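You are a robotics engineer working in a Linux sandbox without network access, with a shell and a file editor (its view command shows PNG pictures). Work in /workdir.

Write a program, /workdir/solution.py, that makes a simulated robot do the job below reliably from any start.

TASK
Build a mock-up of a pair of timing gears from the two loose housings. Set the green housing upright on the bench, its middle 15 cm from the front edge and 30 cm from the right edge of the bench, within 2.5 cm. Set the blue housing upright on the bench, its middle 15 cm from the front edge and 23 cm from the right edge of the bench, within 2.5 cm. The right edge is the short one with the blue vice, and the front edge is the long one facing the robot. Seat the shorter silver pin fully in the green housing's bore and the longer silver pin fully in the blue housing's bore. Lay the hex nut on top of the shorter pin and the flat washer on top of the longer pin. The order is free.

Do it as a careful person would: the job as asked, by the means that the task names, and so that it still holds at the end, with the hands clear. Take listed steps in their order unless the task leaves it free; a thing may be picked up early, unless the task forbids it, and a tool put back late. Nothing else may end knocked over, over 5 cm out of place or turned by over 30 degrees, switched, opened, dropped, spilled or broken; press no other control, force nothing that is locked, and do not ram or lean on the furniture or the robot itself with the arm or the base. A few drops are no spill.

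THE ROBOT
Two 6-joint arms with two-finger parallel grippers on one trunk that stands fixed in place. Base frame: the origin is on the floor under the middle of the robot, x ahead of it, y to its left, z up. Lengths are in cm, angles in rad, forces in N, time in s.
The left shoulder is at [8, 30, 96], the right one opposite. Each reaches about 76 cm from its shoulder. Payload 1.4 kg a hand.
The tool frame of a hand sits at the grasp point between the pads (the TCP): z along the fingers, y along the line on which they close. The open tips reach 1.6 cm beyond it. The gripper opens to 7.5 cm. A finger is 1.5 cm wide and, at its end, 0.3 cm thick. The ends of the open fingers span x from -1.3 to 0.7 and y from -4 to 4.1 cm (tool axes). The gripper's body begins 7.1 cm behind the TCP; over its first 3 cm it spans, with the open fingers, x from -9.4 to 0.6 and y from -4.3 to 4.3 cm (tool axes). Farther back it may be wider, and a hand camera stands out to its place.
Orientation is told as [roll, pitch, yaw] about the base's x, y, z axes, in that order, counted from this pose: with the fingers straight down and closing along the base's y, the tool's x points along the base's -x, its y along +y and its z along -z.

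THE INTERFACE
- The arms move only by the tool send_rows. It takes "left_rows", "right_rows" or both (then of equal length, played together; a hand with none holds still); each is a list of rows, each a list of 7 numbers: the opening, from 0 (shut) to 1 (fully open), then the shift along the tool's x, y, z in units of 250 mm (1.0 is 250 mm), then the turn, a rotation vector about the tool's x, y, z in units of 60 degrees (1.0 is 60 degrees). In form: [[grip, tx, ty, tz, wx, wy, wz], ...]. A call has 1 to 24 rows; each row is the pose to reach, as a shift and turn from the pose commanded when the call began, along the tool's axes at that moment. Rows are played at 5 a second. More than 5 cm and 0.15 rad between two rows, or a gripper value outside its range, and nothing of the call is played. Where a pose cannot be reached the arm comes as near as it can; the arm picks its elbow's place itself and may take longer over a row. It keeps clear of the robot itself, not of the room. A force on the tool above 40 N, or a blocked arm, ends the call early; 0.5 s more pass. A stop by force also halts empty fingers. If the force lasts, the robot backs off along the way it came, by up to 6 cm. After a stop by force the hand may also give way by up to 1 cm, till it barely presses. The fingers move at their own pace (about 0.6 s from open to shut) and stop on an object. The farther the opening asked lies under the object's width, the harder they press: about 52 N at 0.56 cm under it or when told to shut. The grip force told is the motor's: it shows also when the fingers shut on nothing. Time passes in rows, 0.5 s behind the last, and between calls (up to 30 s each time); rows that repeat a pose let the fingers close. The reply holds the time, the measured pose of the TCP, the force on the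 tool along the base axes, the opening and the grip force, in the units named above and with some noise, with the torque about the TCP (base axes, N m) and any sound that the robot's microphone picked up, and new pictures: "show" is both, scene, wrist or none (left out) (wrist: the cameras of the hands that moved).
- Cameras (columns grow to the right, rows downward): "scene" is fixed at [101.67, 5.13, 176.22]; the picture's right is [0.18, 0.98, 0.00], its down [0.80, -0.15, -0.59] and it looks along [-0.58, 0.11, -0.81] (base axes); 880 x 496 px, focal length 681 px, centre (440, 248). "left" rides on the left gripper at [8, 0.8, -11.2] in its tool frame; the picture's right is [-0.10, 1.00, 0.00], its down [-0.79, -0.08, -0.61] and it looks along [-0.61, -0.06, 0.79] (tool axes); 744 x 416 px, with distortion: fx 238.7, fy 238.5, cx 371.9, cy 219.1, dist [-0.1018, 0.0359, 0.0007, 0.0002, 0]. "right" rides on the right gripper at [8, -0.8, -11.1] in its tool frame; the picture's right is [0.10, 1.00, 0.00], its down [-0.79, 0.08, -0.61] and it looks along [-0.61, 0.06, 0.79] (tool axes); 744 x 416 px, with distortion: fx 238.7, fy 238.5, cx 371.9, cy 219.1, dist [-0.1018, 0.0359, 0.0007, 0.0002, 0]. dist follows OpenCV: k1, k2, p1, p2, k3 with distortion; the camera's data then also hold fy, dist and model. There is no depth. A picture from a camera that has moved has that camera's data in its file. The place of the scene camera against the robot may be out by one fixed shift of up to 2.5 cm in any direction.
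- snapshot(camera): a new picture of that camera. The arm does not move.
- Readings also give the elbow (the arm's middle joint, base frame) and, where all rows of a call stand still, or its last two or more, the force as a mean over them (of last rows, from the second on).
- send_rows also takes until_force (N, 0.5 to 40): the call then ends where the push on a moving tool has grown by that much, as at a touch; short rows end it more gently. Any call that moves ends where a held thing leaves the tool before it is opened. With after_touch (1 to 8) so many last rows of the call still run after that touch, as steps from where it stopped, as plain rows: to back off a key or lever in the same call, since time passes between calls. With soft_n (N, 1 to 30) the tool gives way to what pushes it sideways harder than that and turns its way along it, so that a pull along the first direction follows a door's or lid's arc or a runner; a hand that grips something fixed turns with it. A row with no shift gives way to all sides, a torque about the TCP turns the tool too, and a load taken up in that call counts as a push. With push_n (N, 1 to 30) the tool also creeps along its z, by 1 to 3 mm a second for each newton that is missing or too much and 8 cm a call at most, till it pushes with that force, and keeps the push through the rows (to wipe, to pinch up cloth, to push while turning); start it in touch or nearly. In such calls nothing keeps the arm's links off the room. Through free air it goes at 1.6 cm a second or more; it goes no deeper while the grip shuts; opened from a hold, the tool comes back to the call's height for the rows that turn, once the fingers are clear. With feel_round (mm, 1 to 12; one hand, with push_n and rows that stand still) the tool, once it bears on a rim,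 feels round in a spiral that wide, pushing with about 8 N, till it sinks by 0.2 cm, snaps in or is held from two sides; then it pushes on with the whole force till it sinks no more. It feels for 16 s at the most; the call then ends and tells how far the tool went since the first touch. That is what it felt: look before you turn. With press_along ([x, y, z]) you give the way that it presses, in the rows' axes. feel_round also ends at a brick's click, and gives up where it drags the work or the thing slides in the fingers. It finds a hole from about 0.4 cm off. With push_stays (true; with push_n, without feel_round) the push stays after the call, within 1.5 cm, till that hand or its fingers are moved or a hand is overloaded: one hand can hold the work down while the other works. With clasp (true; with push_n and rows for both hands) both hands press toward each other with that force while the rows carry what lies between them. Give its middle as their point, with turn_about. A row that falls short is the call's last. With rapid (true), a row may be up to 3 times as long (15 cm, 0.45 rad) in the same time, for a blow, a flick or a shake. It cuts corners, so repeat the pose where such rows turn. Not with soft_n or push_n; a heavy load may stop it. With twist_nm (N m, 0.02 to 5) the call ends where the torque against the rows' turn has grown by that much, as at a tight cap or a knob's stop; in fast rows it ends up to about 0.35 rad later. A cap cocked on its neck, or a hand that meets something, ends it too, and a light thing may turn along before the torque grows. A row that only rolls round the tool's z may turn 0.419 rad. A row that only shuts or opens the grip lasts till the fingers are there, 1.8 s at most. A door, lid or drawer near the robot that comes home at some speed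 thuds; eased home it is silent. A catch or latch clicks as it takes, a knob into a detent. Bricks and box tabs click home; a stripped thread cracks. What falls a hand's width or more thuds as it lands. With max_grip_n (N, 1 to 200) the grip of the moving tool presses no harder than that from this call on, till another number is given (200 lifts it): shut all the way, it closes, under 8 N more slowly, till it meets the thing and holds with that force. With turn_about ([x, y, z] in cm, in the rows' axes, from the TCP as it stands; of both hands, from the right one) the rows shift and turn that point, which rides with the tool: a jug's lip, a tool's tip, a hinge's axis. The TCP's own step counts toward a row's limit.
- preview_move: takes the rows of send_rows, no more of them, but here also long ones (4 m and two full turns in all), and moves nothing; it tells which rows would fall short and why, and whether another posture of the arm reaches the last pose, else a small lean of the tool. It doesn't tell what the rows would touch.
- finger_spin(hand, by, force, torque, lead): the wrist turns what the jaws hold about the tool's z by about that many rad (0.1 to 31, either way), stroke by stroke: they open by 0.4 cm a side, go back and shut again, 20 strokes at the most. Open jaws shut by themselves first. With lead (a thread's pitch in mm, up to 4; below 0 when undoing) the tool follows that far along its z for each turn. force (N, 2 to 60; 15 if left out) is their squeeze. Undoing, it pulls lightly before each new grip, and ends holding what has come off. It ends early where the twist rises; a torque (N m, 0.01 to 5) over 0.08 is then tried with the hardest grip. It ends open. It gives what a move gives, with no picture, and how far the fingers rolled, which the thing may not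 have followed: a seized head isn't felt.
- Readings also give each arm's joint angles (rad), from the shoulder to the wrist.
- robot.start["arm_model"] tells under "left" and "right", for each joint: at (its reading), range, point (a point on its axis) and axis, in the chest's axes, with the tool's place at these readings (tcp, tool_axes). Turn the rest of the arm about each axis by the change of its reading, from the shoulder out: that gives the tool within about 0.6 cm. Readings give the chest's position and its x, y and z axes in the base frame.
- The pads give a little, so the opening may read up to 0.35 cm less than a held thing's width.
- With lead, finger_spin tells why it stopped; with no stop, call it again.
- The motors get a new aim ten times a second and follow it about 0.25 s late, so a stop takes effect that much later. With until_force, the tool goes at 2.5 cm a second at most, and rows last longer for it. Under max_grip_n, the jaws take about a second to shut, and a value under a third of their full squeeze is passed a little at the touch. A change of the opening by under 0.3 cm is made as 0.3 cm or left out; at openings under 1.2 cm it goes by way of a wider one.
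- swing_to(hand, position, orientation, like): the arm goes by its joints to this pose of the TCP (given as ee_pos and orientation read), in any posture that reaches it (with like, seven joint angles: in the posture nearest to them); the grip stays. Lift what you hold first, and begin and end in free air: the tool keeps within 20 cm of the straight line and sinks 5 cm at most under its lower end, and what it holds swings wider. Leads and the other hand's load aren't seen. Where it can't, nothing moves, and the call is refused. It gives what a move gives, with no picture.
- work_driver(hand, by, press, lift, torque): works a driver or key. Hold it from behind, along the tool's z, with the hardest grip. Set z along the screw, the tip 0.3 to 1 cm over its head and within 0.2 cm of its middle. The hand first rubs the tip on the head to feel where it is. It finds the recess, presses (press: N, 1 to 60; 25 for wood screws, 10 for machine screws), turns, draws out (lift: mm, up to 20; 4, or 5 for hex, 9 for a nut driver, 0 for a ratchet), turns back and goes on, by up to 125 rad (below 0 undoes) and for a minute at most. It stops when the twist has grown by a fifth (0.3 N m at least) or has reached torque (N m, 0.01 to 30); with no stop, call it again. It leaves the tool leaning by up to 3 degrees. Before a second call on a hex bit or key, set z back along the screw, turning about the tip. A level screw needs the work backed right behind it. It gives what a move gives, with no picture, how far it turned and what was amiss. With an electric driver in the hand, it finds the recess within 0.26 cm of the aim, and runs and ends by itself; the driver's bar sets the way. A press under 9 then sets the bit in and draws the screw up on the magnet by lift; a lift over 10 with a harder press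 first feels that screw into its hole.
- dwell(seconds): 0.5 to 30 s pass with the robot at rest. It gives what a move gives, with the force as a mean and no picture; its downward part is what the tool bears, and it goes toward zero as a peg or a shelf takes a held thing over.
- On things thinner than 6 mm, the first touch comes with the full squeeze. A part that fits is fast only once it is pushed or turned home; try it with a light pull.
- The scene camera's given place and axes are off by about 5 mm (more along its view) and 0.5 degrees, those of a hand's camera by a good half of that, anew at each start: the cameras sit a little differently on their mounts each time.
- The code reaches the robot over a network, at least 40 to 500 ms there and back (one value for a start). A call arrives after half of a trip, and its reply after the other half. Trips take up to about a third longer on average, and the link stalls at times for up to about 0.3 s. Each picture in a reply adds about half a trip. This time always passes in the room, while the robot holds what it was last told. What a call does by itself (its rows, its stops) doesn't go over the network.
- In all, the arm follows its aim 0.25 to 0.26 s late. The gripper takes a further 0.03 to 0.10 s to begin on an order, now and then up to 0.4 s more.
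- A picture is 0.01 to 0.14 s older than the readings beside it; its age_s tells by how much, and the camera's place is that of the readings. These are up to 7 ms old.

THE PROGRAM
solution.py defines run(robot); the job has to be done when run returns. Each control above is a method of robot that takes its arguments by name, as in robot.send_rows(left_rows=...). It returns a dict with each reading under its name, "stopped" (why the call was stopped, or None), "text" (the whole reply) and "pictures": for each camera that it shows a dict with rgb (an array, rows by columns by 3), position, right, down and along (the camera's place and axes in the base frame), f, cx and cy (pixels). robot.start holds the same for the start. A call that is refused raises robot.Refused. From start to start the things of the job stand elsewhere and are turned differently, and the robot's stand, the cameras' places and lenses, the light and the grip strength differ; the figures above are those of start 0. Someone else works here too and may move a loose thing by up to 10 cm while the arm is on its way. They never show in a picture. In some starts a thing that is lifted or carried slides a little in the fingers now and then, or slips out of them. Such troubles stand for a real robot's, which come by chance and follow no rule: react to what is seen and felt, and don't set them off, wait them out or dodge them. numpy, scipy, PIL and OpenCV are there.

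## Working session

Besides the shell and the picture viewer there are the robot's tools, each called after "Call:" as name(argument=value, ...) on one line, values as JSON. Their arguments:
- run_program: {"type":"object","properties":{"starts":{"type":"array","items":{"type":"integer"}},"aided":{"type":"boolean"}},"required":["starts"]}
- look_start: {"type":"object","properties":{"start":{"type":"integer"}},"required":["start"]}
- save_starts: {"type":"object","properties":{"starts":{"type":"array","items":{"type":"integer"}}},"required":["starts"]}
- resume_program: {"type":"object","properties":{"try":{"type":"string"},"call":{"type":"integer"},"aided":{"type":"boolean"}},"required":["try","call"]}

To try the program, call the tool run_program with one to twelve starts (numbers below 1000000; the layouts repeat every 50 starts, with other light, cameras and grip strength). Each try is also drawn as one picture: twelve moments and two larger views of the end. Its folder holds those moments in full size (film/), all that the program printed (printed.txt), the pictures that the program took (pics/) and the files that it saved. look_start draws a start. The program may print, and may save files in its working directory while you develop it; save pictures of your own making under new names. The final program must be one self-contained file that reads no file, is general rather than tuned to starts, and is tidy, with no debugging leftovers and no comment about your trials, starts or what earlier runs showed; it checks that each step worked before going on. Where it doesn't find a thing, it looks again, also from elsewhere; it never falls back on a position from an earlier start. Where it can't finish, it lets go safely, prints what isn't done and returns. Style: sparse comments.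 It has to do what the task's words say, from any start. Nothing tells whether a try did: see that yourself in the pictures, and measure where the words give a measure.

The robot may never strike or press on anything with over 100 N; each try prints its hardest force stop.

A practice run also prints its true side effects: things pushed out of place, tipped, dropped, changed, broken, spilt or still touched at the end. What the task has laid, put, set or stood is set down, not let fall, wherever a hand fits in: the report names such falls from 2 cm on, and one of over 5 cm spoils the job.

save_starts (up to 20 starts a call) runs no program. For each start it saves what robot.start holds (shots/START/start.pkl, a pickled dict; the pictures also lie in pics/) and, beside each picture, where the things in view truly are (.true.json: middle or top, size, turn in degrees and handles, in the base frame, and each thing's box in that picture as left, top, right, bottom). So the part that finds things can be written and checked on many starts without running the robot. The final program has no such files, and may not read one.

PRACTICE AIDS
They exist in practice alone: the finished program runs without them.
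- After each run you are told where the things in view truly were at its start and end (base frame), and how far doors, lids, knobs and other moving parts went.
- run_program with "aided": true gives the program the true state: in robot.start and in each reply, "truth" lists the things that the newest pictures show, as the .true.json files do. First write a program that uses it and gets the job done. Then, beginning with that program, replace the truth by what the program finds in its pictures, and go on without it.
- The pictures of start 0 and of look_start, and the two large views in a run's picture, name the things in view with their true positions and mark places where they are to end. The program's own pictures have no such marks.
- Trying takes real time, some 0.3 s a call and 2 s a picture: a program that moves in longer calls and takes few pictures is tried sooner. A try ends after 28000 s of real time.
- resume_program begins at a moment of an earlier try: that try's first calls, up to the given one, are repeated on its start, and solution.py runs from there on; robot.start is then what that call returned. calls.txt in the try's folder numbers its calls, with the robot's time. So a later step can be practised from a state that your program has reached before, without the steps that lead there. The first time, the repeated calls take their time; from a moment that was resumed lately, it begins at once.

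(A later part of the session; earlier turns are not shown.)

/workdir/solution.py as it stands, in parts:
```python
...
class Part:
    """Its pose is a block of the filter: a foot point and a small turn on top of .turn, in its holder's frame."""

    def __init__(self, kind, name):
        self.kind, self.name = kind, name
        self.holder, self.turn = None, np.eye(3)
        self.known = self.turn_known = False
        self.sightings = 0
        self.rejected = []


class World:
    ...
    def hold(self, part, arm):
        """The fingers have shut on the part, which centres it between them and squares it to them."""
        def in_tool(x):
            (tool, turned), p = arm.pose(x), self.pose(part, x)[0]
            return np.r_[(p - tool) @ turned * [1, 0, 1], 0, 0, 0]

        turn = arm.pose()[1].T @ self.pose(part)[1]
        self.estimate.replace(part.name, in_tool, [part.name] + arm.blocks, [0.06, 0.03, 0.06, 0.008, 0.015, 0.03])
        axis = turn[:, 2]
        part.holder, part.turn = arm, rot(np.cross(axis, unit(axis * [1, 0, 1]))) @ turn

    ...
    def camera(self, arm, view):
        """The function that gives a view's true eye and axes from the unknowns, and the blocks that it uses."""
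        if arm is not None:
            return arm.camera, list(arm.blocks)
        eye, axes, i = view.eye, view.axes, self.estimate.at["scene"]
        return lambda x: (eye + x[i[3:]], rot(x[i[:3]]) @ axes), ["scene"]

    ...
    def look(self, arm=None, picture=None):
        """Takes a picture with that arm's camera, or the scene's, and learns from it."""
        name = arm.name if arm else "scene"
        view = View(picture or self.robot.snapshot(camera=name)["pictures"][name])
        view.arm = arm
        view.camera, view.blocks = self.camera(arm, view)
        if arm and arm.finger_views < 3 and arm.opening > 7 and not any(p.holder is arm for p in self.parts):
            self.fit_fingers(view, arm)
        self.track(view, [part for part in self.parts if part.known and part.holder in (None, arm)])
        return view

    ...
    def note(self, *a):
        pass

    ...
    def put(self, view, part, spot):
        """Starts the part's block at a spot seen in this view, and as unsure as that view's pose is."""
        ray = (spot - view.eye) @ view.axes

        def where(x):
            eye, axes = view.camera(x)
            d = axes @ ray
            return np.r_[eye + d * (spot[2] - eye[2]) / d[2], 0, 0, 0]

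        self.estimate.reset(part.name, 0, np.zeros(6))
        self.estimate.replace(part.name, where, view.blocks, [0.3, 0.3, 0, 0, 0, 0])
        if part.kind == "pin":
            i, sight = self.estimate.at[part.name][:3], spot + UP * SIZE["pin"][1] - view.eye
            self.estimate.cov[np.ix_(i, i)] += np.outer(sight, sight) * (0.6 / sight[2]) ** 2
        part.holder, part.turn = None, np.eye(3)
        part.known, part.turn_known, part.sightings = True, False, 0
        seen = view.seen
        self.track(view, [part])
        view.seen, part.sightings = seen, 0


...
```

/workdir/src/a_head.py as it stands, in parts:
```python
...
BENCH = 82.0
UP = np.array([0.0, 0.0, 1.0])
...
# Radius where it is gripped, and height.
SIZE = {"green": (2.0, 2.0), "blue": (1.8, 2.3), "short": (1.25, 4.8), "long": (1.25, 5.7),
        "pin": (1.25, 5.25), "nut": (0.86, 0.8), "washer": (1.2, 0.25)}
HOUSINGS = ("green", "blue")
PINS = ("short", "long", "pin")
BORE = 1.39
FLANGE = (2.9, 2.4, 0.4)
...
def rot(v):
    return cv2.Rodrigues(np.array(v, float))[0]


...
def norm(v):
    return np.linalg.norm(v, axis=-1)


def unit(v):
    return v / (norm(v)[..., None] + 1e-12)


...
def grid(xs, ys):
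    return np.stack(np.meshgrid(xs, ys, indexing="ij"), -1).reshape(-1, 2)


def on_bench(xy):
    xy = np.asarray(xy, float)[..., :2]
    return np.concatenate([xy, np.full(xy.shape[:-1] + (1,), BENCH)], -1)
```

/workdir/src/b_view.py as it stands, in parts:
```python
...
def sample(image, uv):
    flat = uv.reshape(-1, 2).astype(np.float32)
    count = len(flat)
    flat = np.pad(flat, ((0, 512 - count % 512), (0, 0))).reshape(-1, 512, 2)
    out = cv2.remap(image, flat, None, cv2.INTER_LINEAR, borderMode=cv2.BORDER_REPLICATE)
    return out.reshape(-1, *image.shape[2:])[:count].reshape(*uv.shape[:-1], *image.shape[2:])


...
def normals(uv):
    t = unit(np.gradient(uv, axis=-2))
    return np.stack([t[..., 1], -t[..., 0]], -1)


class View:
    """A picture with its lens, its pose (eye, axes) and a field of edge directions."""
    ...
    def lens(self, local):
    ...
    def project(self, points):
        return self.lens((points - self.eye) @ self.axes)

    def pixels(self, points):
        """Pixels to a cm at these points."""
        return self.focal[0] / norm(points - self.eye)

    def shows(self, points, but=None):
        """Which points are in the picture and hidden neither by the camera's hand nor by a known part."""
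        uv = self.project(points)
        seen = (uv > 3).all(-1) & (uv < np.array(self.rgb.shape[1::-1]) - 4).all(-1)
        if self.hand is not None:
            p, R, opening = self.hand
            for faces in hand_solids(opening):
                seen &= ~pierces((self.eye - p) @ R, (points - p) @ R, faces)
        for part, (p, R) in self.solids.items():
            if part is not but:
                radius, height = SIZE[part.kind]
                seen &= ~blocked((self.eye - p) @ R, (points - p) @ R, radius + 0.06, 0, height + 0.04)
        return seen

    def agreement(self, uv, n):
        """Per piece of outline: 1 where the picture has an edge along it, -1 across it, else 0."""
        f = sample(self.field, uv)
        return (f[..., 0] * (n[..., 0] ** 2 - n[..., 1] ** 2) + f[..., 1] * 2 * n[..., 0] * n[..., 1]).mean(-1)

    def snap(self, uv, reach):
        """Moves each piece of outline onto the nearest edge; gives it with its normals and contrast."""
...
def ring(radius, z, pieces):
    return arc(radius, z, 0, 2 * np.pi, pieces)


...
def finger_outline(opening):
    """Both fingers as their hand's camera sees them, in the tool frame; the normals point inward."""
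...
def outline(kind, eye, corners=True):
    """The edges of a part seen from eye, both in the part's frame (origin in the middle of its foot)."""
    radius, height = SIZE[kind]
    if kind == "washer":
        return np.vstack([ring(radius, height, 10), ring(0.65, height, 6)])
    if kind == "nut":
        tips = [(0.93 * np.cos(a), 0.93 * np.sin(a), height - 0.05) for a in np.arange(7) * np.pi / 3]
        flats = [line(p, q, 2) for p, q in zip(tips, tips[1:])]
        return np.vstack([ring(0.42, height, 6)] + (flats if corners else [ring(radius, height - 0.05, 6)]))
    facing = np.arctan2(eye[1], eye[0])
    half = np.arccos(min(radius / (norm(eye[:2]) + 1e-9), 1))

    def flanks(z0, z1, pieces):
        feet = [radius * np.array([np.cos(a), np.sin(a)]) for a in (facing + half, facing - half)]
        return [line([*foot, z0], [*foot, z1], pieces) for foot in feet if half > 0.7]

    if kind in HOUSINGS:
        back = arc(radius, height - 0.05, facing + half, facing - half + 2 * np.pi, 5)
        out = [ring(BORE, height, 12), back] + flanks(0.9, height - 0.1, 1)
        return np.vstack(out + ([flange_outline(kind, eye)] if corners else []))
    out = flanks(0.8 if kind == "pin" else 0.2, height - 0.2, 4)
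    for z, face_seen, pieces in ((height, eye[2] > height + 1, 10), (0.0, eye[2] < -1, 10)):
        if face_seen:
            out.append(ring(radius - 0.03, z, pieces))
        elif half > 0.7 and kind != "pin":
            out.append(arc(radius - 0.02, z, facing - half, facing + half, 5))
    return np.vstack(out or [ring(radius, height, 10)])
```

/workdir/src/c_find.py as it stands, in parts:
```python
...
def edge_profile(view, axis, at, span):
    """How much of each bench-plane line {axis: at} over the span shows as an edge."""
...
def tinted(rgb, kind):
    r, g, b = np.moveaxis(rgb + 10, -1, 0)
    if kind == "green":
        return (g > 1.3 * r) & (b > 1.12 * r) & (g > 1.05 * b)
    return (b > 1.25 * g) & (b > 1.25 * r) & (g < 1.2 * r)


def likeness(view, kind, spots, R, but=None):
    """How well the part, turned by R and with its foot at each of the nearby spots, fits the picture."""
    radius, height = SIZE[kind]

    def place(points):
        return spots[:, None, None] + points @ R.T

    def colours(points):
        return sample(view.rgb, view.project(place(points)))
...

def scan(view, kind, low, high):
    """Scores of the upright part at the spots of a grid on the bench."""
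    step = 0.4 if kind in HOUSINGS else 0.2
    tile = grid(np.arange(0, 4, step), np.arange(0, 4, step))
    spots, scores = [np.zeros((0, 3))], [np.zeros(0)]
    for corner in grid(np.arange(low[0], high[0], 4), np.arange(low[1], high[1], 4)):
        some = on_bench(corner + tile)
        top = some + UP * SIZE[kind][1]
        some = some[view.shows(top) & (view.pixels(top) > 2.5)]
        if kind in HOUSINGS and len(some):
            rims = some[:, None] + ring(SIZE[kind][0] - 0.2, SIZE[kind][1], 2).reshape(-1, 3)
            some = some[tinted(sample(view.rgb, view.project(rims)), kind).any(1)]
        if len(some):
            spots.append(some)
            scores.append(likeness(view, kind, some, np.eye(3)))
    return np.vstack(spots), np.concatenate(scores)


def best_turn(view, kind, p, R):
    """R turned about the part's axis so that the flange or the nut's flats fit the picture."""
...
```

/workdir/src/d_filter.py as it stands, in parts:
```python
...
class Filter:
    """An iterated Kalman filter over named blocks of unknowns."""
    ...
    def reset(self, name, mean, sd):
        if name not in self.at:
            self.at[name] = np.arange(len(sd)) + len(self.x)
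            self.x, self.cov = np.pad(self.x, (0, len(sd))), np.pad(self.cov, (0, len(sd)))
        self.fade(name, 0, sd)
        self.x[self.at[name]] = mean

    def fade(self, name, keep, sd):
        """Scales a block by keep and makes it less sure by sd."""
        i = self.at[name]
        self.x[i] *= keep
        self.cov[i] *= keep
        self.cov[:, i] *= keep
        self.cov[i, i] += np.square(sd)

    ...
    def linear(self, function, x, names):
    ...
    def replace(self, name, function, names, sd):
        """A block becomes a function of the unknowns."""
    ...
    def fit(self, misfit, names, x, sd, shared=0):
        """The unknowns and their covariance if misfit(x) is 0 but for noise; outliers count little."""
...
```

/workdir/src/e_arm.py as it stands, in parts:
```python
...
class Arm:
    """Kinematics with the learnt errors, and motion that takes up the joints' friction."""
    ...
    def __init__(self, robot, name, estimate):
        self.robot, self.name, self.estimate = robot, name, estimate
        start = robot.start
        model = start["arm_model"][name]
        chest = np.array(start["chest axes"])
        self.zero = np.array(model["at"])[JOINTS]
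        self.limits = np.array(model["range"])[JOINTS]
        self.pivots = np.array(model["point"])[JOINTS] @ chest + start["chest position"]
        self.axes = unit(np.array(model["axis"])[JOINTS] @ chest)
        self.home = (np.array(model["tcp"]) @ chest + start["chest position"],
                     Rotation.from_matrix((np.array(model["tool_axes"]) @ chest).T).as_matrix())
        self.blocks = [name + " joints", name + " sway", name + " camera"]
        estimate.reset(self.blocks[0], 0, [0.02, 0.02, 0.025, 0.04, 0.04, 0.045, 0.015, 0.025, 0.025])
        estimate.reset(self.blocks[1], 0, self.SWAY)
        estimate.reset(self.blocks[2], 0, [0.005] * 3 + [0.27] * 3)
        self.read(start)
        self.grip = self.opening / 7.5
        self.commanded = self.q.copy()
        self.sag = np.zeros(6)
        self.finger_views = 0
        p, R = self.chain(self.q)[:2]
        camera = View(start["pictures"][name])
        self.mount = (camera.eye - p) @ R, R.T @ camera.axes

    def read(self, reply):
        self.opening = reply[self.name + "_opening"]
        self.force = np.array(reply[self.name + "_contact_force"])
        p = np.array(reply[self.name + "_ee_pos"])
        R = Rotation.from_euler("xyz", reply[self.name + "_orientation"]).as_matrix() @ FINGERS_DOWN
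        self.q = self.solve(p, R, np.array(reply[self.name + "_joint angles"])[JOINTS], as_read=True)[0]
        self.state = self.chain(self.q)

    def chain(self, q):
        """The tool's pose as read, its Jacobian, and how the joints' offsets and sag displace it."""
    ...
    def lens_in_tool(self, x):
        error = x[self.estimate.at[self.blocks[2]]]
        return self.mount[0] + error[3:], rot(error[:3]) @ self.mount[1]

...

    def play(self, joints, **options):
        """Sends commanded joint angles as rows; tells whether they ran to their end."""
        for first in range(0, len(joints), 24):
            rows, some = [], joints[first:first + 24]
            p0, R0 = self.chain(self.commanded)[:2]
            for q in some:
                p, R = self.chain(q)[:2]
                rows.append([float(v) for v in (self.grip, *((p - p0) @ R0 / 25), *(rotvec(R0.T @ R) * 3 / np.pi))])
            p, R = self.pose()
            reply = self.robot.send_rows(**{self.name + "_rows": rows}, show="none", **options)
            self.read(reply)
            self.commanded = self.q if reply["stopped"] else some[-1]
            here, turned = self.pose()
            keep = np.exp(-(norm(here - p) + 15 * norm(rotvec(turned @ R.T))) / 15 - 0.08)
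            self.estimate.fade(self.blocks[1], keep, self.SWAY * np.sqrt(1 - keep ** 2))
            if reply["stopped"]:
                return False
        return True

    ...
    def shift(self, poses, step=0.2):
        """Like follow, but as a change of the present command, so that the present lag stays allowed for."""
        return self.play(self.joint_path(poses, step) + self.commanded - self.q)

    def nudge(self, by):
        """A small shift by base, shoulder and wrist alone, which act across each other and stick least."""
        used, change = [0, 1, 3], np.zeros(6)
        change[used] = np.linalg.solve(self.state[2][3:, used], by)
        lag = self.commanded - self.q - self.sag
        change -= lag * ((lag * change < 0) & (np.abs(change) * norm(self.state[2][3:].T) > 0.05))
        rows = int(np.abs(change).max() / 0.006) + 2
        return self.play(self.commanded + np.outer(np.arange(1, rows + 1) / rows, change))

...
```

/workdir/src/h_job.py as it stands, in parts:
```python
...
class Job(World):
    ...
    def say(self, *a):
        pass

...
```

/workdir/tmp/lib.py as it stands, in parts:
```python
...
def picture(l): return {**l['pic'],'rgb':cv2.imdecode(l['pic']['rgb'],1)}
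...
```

View /workdir/tmp/a.png

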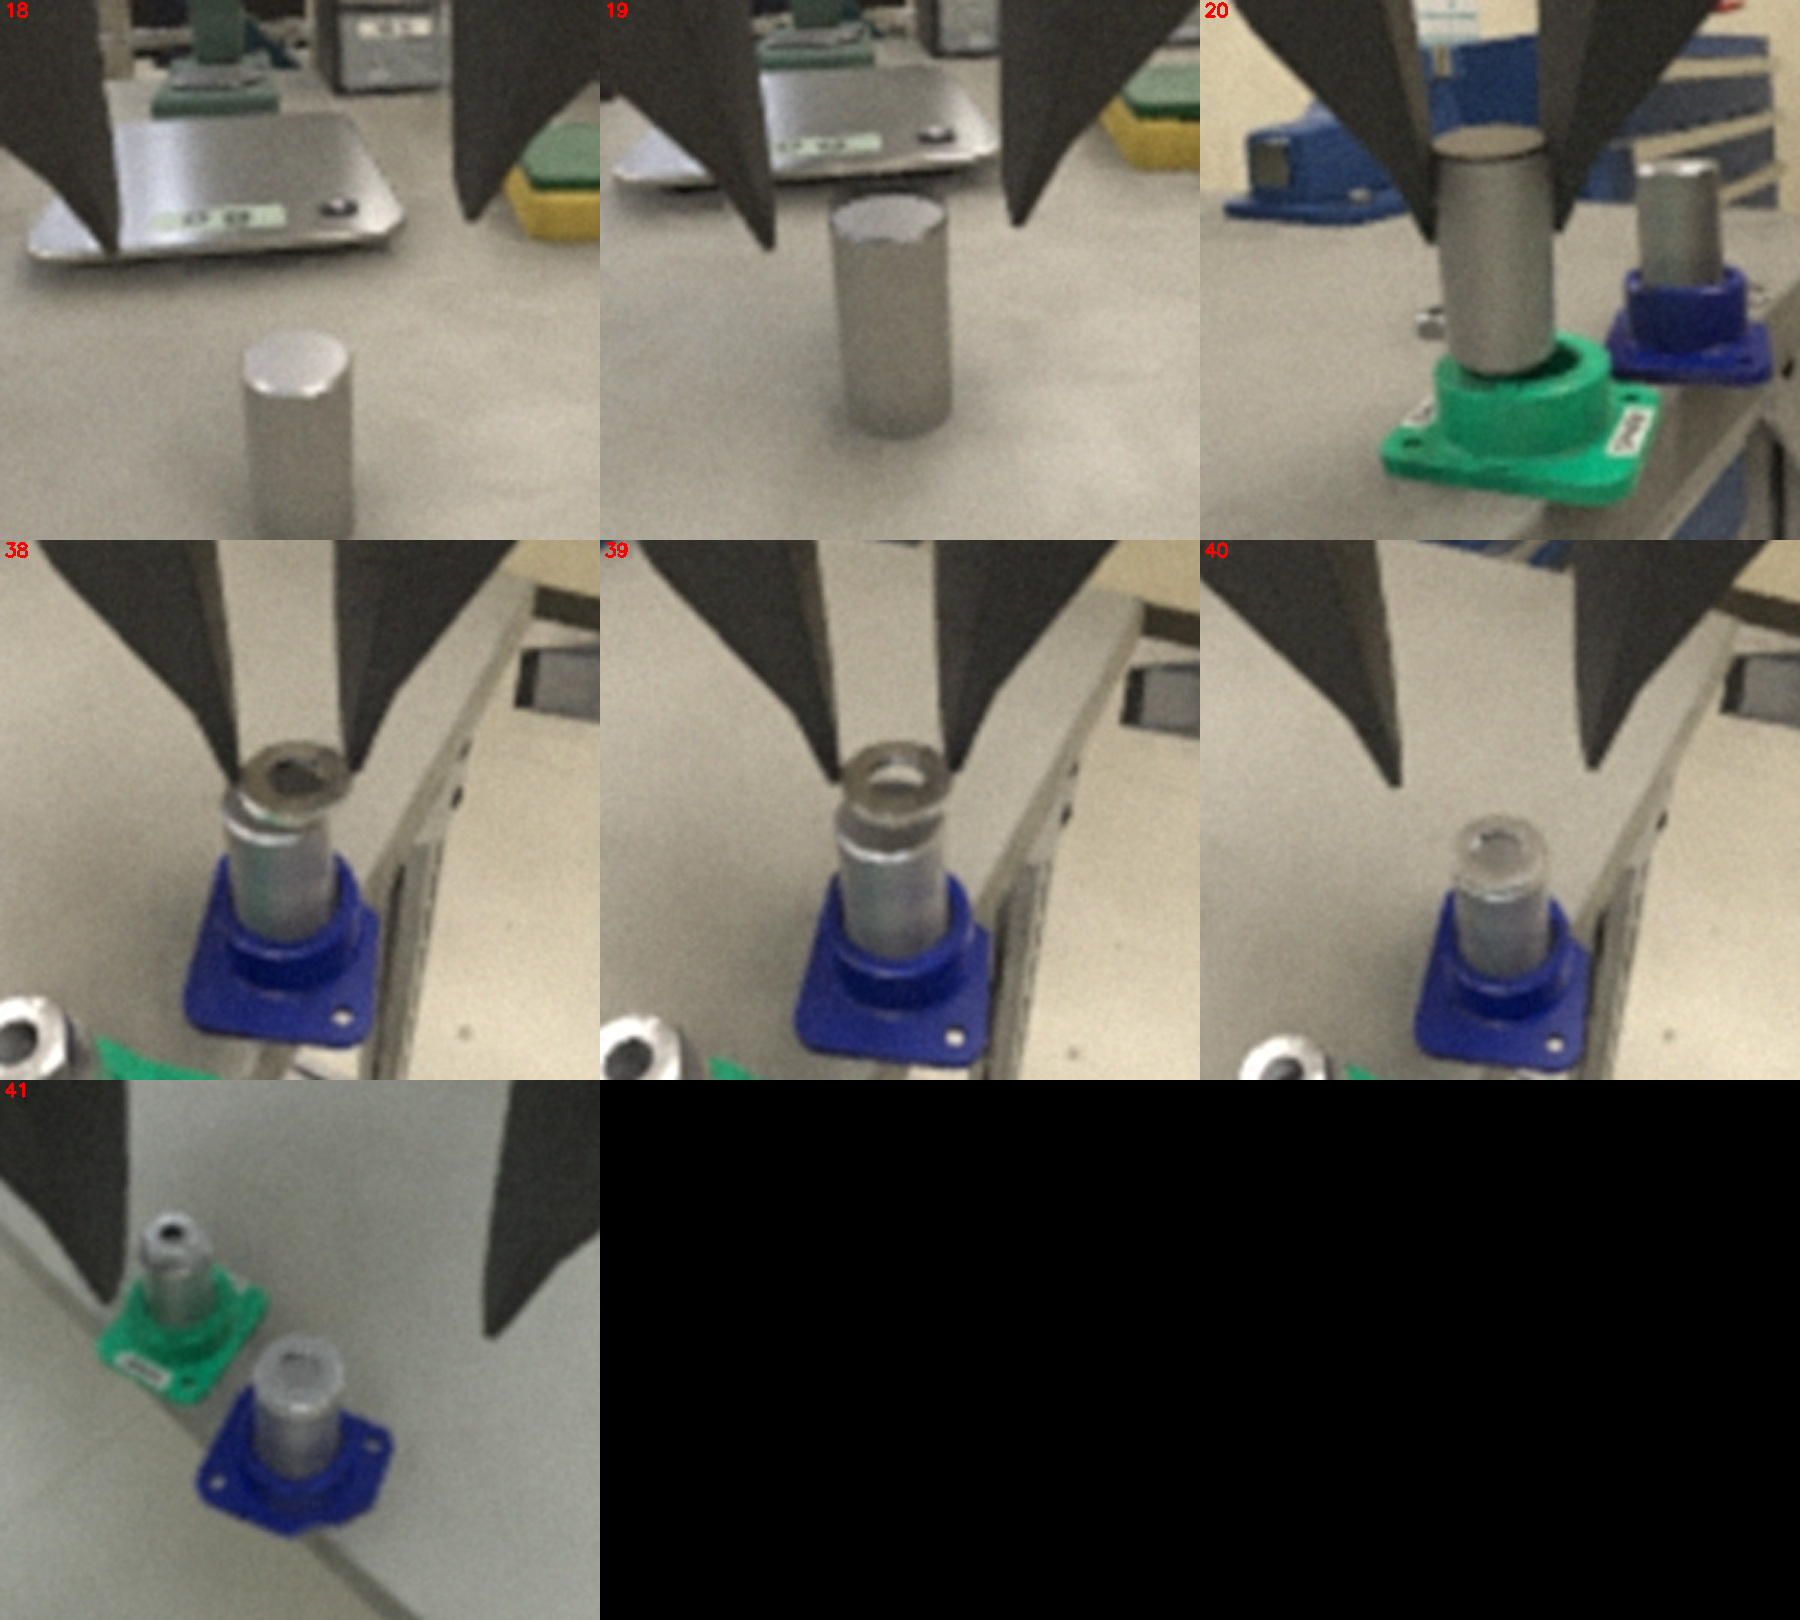

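```bash
cd /workdir; cp -r src tmp/src_012; python3 - <<'EOF'
import re
def sub(path, pairs):
    s=open(path).read()
    for a,b in pairs:
        assert s.count(a)==1,(path,a,s.count(a))
        s=s.replace(a,b)
    open(path,'w').write(s)
sub('src/a_head.py',[('''SIZE = {"green": (2.0, 2.0), "blue": (1.8, 2.3), "short": (1.25, 4.8), "long": (1.25, 5.7),
        "pin": (1.25, 5.25), "nut": (0.86, 0.8), "washer": (1.2, 0.25)}''','''SIZE = {"blue": (1.8, 2.3), "green": (2.0, 2.0), "long": (1.25, 5.7), "short": (1.25, 4.8),
        "nut": (0.86, 0.8), "washer": (1.2, 0.25)}'''),
('''HOUSINGS = ("green", "blue")
PINS = ("short", "long", "pin")
''','''HOUSINGS, PINS, RINGS = ("blue", "green"), ("long", "short"), ("nut", "washer")
LOOKS_LIKE = {"long": "short", "short": "long", "nut": "washer", "washer": "nut"}
'''),
('''def on_bench(xy):''','''def square(reach, step):
    steps = np.arange(-reach, reach + step / 2, step)
    return np.pad(grid(steps, steps), ((0, 0), (0, 1)))


def on_bench(xy):''')])
sub('src/b_view.py',[('flanks(0.8 if kind == "pin" else 0.2, height - 0.2, 4)','flanks(0.2, height - 0.2, 4)'),
('''    for z, face_seen, pieces in ((height, eye[2] > height + 1, 10), (0.0, eye[2] < -1, 10)):
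        if face_seen:
            out.append(ring(radius - 0.03, z, pieces))
        elif half > 0.7 and kind != "pin":''','''    for z, face_seen in ((height, eye[2] > height + 1), (0.0, eye[2] < -1)):
        if face_seen:
            out.append(ring(radius - 0.03, z, 10))
        elif half > 0.7:'''),
('''    def shows(self, points, but=None):''','''    def steepness(self, points):
        return unit(self.eye - points)[..., 2]

    def shows(self, points, but=None):''')])
s=open('src/c_find.py').read()
a=s.index('def likeness'); b=s.index('def scan')
s=s[:a]+'''def likeness(view, kind, spots, R=np.eye(3), but=None, edges_only=False):
    """How well the part, turned by R and with its foot at each of the nearby spots, fits the picture."""
    radius, height = SIZE[kind]

    def place(points):
        return spots[:, None, None] + points @ R.T

    def colours(points):
        return sample(view.rgb, view.project(place(points)))

    def shades(*radii, z=height):
        return np.log(colours(np.vstack([ring(r, z, 3) for r in radii])) + 10).mean(-1).reshape(len(spots), -1)

    def visible_mean(values, points, least):
        seen = view.shows(place(points)[:, :, 1], but)
        return (values * seen).sum(1) / np.maximum(seen.sum(1), least * seen.shape[1])

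    edges = outline(kind, (view.eye - spots.mean(0)) @ R, corners=False)
    if kind == "washer" and but and not but.holder and spots[:, 2].mean() > BENCH + 3:
        edges = edges[-6:]  # on its pin, only the hole tells of it
    uv = view.project(place(edges))
    score = visible_mean(view.agreement(uv, normals(uv[len(uv) // 2])), edges, 0.4 if edges_only else 0.7)
    if kind in HOUSINGS:
        body = np.vstack([ring(radius - 0.2, height, 6), ring(2.2, 0.4, 4)])
        colour = visible_mean(tinted(colours(body), kind).mean(-1), body, 0.4)
        return 0.5 * score + 0.5 * colour - tinted(colours(ring(5.0, 0.5, 6)), kind).mean((1, 2))
    if edges_only:
        return score
    outside = shades(1.9 if kind in RINGS else 2.2, z=0.2)
    around = np.median(outside, 1)[:, None]
    face = shades(0.75 * radius) - around
    if kind in PINS:
        busy = sample(view.field[..., 2], view.project(place(ring(0.3, height, 1)))).mean((1, 2))
        return score - 0.15 * busy - np.clip(-np.median(face, 1) - 0.25, 0, 0.5)
    score -= 1.5 * np.clip(np.percentile(np.abs(outside - around), 65, axis=1) - 0.04, 0, 0.25)
    hole = (shades(0.1) - around).mean(1)
    if kind == "nut":
        face = np.median(face, 1)
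        return score + 0.7 * np.clip(np.maximum(face, 0) / 2 - hole - 0.72, -0.7, 0.1) - 2 * np.clip(-face, 0, 0.3)
    darkest = np.percentile(shades(0.1, 0.25, 0.45, 0.65, 0.9) - around, 15, axis=1)
    score -= 2 * np.clip(-darkest - 0.2, 0, 0.3) + 2 * np.clip(hole - 0.05, 0, 0.3)
    return score + 0.5 * np.clip(np.percentile(face, 20, axis=1), 0, 0.2)


'''+s[b:]
s=s.replace("scores.append(likeness(view, kind, some, np.eye(3)))","scores.append(likeness(view, kind, some))")
s=s.replace('''        some = some[view.shows(top) & (view.pixels(top) > 2.5)]''','''        some = some[view.shows(top) & (view.pixels(top) * view.steepness(top) > (2.4 if kind in RINGS else 1.2))]''')
open('src/c_find.py','w').write(s)
sub('src/e_arm.py',[('self.grip = self.opening / 7.5','self.grip = min(self.opening / 7.5, 1.0)'),
('''        for first in range(0, len(joints), 24):''','''        joints = np.vstack([np.linspace(a, b, int(np.abs(b - a).max() / 0.1) + 2)[1:] if self.too_far(a, b) else b
                            for a, b in zip([self.commanded, *joints], joints)])
        for first in range(0, len(joints), 24):''')])
EOF
python3 - <<'EOF'
s=open('/workdir/src/e_arm.py').read()
a=s.index('        joints = np.vstack([np.linspace'); b=s.index('        for first in range(0, len(joints), 24)')
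s=s[:a]+'''        joints = np.vstack([self.steps(a, b) for a, b in zip([self.commanded, *joints], joints)])
'''+s[b:]
s=s.replace('''    def play(self, joints, **options):''','''    def steps(self, a, b):
        """Joint angles from a to b, no more than a row's length apart."""
        motion = self.chain((a + b) / 2)[2] @ (b - a)
        return np.linspace(a, b, int(max(norm(motion[:3]) / 0.13, norm(motion[3:]) / 4.4)) + 2)[1:]

    def play(self, joints, **options):''')
s=s.replace('''    def nudge(self, by):''','''    def rise(self, level):
        """Lifts the tool till it truly is that high; shifts from there on won't end lower."""
        for _ in range(3):
            p, R = self.pose()
            if p[2] > level - 0.3:
                break
            if not self.shift([(np.r_[p[:2], level + 0.15], R)], 0.7):
                return False
        return True

    def nudge(self, by):''')
open('/workdir/src/e_arm.py','w').write(s)
EOF
cat > src/f_world.py <<'EOF'


# ---------------------------------------------------------------- what is known of the parts

class Part:
    """Its pose is a block of the filter: a foot point and a small turn on top of .turn, in its holder's frame."""

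    def __init__(self, kind):
        self.kind = kind
        self.holder, self.turn = None, np.eye(3)
        self.known = False  # it has a place in the filter
        self.named = False  # a close view has shown that the thing there is this part
        self.sure = False  # a close view has shown it there, and none has missed it since
        self.turn_known = False
        self.rejected, self.failures = [], 0


class World:
    FOUND = {"blue": 0.52, "green": 0.52, "long": 0.45, "short": 0.45, "nut": 0.38, "washer": 0.3}

    def __init__(self, robot):
        self.robot = robot
        self.estimate = Filter()
        self.estimate.reset("scene", 0, [0.008] * 3 + [1.4] * 3)
        self.arms = [Arm(robot, name, self.estimate) for name in ("right", "left")]
        self.parts = {kind: Part(kind) for kind in SIZE}

    def known(self):
        return [part for part in self.parts.values() if part.known]

    def corner(self):
        """Where the bench's front and right edges meet; None until they are found."""
        return self.estimate.x[self.estimate.at["corner"]] if "corner" in self.estimate.at else None

    def area(self):
        """Where to search: the front right of the bench, or all that the arms reach."""
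        corner = self.corner()
        return ([28, -45], [68, 45]) if corner is None else (corner - 1, corner + [34, 74])

    def pose(self, part, x=None):
        x = self.estimate.x if x is None else x
        block = x[self.estimate.at[part.kind]]
        p, R = block[:3], rot(block[3:]) @ part.turn
        if part.holder is None:
            return p, R
        tool, turned = part.holder.pose(x)
        return tool + turned @ p, turned @ R

    def place(self, part):
        return self.pose(part)[0]

    def hold(self, part, arm):
        """The fingers have shut on the part, which centres it between them and squares it to them."""
        def in_tool(x):
            (tool, turned), p = arm.pose(x), self.pose(part, x)[0]
            return np.r_[(p - tool) @ turned * [1, 0, 1], 0, 0, 0]

        turn = arm.pose()[1].T @ self.pose(part)[1]
        self.estimate.replace(part.kind, in_tool, [part.kind] + arm.blocks, [0.06, 0.03, 0.06, 0.008, 0.015, 0.03])
        axis = turn[:, 2]
        part.holder, part.turn = arm, rot(np.cross(axis, unit(axis * [1, 0, 1]))) @ turn

    def let_go(self, part, level, sd=0.15):
        """The part should now stand upright with its foot at this level."""
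        turn = self.pose(part)[1]
        self.estimate.replace(part.kind, lambda x: np.r_[self.pose(part, x)[0][:2], level, 0, 0, 0],
                              [part.kind] + part.holder.blocks, [sd, sd, 0, 0, 0, sd / 3])
        part.holder, part.turn, part.sure = None, rot(UP * np.arctan2(turn[1, 0], turn[0, 0])), False

    def follow_along(self, part, leader, sd):
        """The part stands on one axis with the leader."""
        i = self.estimate.at[part.kind]
        self.estimate.replace(part.kind, lambda x: np.r_[self.pose(leader, x)[0][:2], x[i[2:]]],
                              [part.kind, leader.kind] + (leader.holder.blocks if leader.holder else []),
                              [sd, sd, 0, 0, 0, sd / 2])

    def camera(self, arm, view):
        """The function that gives a view's true eye and axes from the unknowns, and the blocks that it uses."""
        if arm is not None:
            return arm.camera, list(arm.blocks)
        eye, axes, i = view.eye, view.axes, self.estimate.at["scene"]
        return lambda x: (eye + x[i[3:]], rot(x[i[:3]]) @ axes), ["scene"]

    def aim(self, view, x):
        view.eye, view.axes = view.camera(x)
        view.hand = (*view.arm.pose(x), view.arm.opening) if view.arm else None
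        view.solids = {part: self.pose(part, x) for part in self.known()}

    def look(self, arm=None, targets=(), edges=False):
        """Takes a picture with that arm's camera, or the scene's, and learns from it."""
        name = arm.name if arm else "scene"
        view = View(self.robot.snapshot(camera=name)["pictures"][name])
        view.arm = arm
        view.camera, view.blocks = self.camera(arm, view)
        if arm is None:
            self.estimate.fade("scene", 1, [0.001] * 3 + [0.1] * 3)
        elif arm.finger_views < 3 and arm.opening > 7:
            self.fit_fingers(view, arm)
        parts = [part for part in self.known() if part.sure or part in targets or part.kind in HOUSINGS]
        view.seen, missed = self.track(view, parts, targets)
        for part in missed:
            part.sure &= part.kind == "washer"  # it blends in from some sides
        for part in view.seen if arm else []:
            part.sure = part.named = True
        if edges and self.corner() is not None:
            self.fit_edges(view)
        return view

    def fit_fingers(self, view, arm):
        estimate, fingers = self.estimate, finger_outline(arm.opening)

        def predicted(x):
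            eye, axes = arm.lens_in_tool(x)
            return view.lens((fingers - eye) @ axes)

        x = estimate.x
        uv = predicted(x)
        shifts = square(16, 1.0)[:, None, None, :2]
        level, inward = np.log(view.rgb.mean(2) + 25), 2 * normals(uv)
        darker = np.clip(sample(level, uv + shifts - inward) - sample(level, uv + shifts + inward), -0.4, 0.4)
        if darker.mean((1, 2)).max() < 0.15:
            return
        uv = uv + shifts[np.argmax(darker.mean((1, 2)))]
        for reach in (4, 3, 2):
            found, n, contrast = view.snap(uv, reach)
            x, cov = estimate.fit(lambda x: ((predicted(x) - found) * n).sum(-1).mean(-1), arm.blocks[2:], x,
                                  0.5 + 0.03 / (contrast + 0.003))
            uv = predicted(x)
        estimate.x, estimate.cov = x, cov
        arm.finger_views += 1

    def fit_edges(self, view):
        """Fits all unknowns to the pieces of the bench's edges that show."""
        corner, estimate, spots, sides = self.corner(), self.estimate, [], []
        for axis, length in ((0, 66), (1, 24)):
            at = corner[axis] + np.arange(1.5, -1.6, -0.1)
            for start in corner[1 - axis] + np.arange(1, length, 6):
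                profile = edge_profile(view, axis, at, (start, start + 6))
                spot = on_bench(np.roll([at[np.argmax(profile - 0.1 * np.abs(at - corner[axis]))], start + 3], axis))
                if profile.max() > 0.7 and view.steepness(spot) > 0.5:
                    spots.append(spot)
                    sides.append(axis)
        if len(spots) < 3:
            return
        spots, sides = np.array(spots), np.array(sides)
        rays = (spots - view.eye) @ view.axes

        def misfit(x):
            eye, axes = view.camera(x)
            d = rays @ axes.T
            hits = eye + d * (BENCH - eye[2]) / d[:, 2:]
            return hits[np.arange(len(sides)), sides] - x[estimate.at["corner"][sides]]

        self.say("edges", np.array([misfit(estimate.x)[sides == k].mean() if (sides == k).any() else np.nan for k in (0, 1)]), np.bincount(sides))
        estimate.x, estimate.cov = estimate.fit(misfit, view.blocks + ["corner"], estimate.x,
                                                0.15 / view.steepness(spots), 0.25 ** 2 * (sides == sides[:, None]))
        self.aim(view, estimate.x)

    def mistaken(self, view, part, spot, score):
        """Whether the thing at this spot is rather the part's look-alike."""
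        other = self.parts.get(LOOKS_LIKE.get(part.kind))
        if other is None or other.sure:
            return False
        solids, view.solids = view.solids, {key: pose for key, pose in view.solids.items() if key not in (part, other)}
        rival = likeness(view, other.kind, on_bench(spot) + square(1.2, 0.1)).max()
        own = likeness(view, part.kind, on_bench(spot) + square(0.6, 0.1)).max()
        view.solids = solids
        self.note(part, "rival", rival - own, 0)
        return rival > own

    def track(self, view, parts, targets):
        """Finds the parts near where they are expected and fits all unknowns to them; gives the seen and missed."""
        estimate = self.estimate
        x, cov = estimate.x.copy(), estimate.cov.copy()
        seen, missed = [], []
        for part in parts:
            self.aim(view, x)
            p, R = view.solids[part]
            height, names = SIZE[part.kind][1], view.blocks + [part.kind]
            edges = p + outline(part.kind, (view.eye - p) @ R, corners=False) @ R.T
            share, scale = view.shows(edges[:, 1], part).mean(), view.pixels(p)
            sharpness = scale * min(0.8, 1.3 * view.steepness(p)) if part.kind in RINGS else scale
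            if share < 0.35 or (view.arm and sharpness < 5 and part not in targets):
                continue

            def pixel(x, offset=np.zeros(3)):
                (eye, axes), (p, R) = view.camera(x), self.pose(part, x)
                return view.lens((p + R[:, 2] * height + offset - eye) @ axes)

            expected, slope = estimate.linear(pixel, x, names)
            spread = slope @ cov @ slope.T + np.eye(2)
            reach = np.clip(3.5 * np.sqrt(np.linalg.eigvalsh(spread)[1]) / scale, 0.8, 6)
            if reach > 2 and part.kind not in HOUSINGS and part not in targets:
                continue
            sight = unit(p - view.eye)
            across = unit(np.cross(view.axes[:, 1], sight))
            offsets = square(reach, max(0.8 / scale, reach / 30)) @ [across, np.cross(sight, across), sight]
            shifts = pixel(x, offsets) - expected
            surprise = np.sqrt((shifts @ np.linalg.inv(spread) * shifts).sum(1))
            scores = likeness(view, part.kind, p + offsets, R, part, edges_only=part.named)
            best = np.argmax(scores - 0.025 * np.minimum(surprise, 6))
            self.note(part, "", scores[best], surprise[best])
            ray = p + offsets[best] - view.eye
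            if (scores[best] < self.FOUND[part.kind] + 0.15 * (surprise[best] > 4.5) or view.arm and not part.named
                    and self.mistaken(view, part, view.eye + ray * (BENCH - view.eye[2]) / ray[2], scores[best])):
                missed += [part] if share > 0.7 else []
                continue
            if surprise[best] > 4.5:
                doubt = [0.5, 0.05, 0.5, 0, 0.15, 0] if part.holder else [0.6, 0.6, 0, 0, 0, 0.15]
                estimate.fade(part.kind, 1, doubt)
                i = estimate.at[part.kind]
                cov[i, i] += np.square(doubt)
                slope = estimate.linear(pixel, x, names)[1]
                spread = slope @ cov @ slope.T + np.eye(2)
            gain = cov @ slope.T @ np.linalg.inv(spread)
            x, cov = x + gain @ shifts[best], cov - gain @ slope @ cov
            seen.append(part)
        self.fit_outlines(view, seen, x)
        self.aim(view, estimate.x)
        for part in seen:
            if not part.turn_known and (part.kind in HOUSINGS or part.kind == "nut"):
                p, R = view.solids.pop(part)
                if part.holder is None and view.pixels(p) > (10 if part.kind == "nut" else 0):
                    part.turn, part.turn_known = best_turn(view, part.kind, p, R), True
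                    i = estimate.at[part.kind][5]
                    estimate.x[i], estimate.cov[i, i] = 0, 0.1 ** 2
                view.solids[part] = p, R
        return seen, missed

    def fit_outlines(self, view, parts, x):
        for reach in (3, 2, 2):
            self.aim(view, x)
            pieces, sd, shared = [], [], []
            for part in parts:
                p, R = view.solids[part]
                local = outline(part.kind, (view.eye - p) @ R, part.turn_known)
                local = local[view.shows(p + local @ R.T, part).all(1)]
                if len(local) > 2:
                    found, n, contrast = view.snap(view.project(p + local @ R.T), reach)
                    pieces.append((part, local, found, n))
                    sd.append(0.4 + 0.6 * view.noise / (contrast + 1e-4))
                    outward = np.sign(((found - found.mean((0, 1))) * n).sum((1, 2)))
                    shared.append(np.c_[0.2 * n.mean(1), 0.25 * outward])
            if not pieces:
                return

            def misfit(x):
                eye, axes = view.camera(x)
                out = []
                for part, local, found, n in pieces:
                    p, R = self.pose(part, x)
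                    out.append(((view.lens((p + local @ R.T - eye) @ axes) - found) * n).sum(-1).mean(-1))
                return np.concatenate(out)

            names = view.blocks + [part.kind for part in parts]
            x, cov = self.estimate.fit(misfit, names, x, np.concatenate(sd), block_diag(*[s @ s.T for s in shared]))
        self.estimate.x, self.estimate.cov = x, cov

    def search(self, view, part, near=None):
        """Looks for a part all over the bench, or near a spot; if it is there, it is known from now on."""
        self.aim(view, self.estimate.x)
        view.solids = {other: pose for other, pose in view.solids.items() if other is not part and other.sure}
        low, high = self.area()
        if near is not None:
            low, high = np.maximum(low, near[:2] - 13), np.minimum(high, near[:2] + 13)
        spots, scores = scan(view, part.kind, low, high)
        if part.kind in RINGS:
            scores -= 0.05 * np.maximum(spots[:, 0] - self.corner()[0] - 24, 0)  # the clutter stands at the back
        for other, (p, _) in view.solids.items():
            away = norm(spots - on_bench(p))
            nested = {other.kind, part.kind} & set(HOUSINGS) and {other.kind, part.kind} & set(PINS)
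            scores[(away < SIZE[other.kind][0] + SIZE[part.kind][0]) & (away > (0.7 if nested else -1))] = 0
        for p in part.rejected:
            scores[norm(spots - p) < 1.5] = 0
        while scores.max(initial=0) > self.FOUND[part.kind] + 0.05:
            spot = spots[np.argmax(scores)]
            self.note(part, "*", scores.max(), 0)
            if not self.mistaken(view, part, spot, scores.max()):
                self.put(view, part, spot)
                return True
            scores[norm(spots - spot) < 2] = 0
        return False

    def put(self, view, part, spot):
        """Starts the part's block at a spot seen in this view, and as unsure as that view's pose is."""
        ray = (spot - view.eye) @ view.axes

        def where(x):
            eye, axes = view.camera(x)
            d = axes @ ray
            return np.r_[eye + d * (BENCH - eye[2]) / d[2], 0, 0, 0]

        self.estimate.reset(part.kind, 0, np.zeros(6))
        self.estimate.replace(part.kind, where, view.blocks, [0.3, 0.3, 0, 0, 0, 0])
        part.turn, part.known = np.eye(3), True
        part.named = part.sure = part.turn_known = False
        self.track(view, [part], [part])
EOF
sed -i 's/def mistaken(self, view, part, spot, score):/def mistaken(self, view, part, spot):/; s#/ ray\[2\], scores\[best\])):#/ ray[2])):#; s/self.mistaken(view, part, spot, scores.max())/self.mistaken(view, part, spot)/' src/f_world.py; grep -n mistaken src/f_world.py
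```

```text
159:    def mistaken(self, view, part, spot):
205:                    and self.mistaken(view, part, view.eye + ray * (BENCH - view.eye[2]) / ray[2])):
278:            if not self.mistaken(view, part, spot):
```

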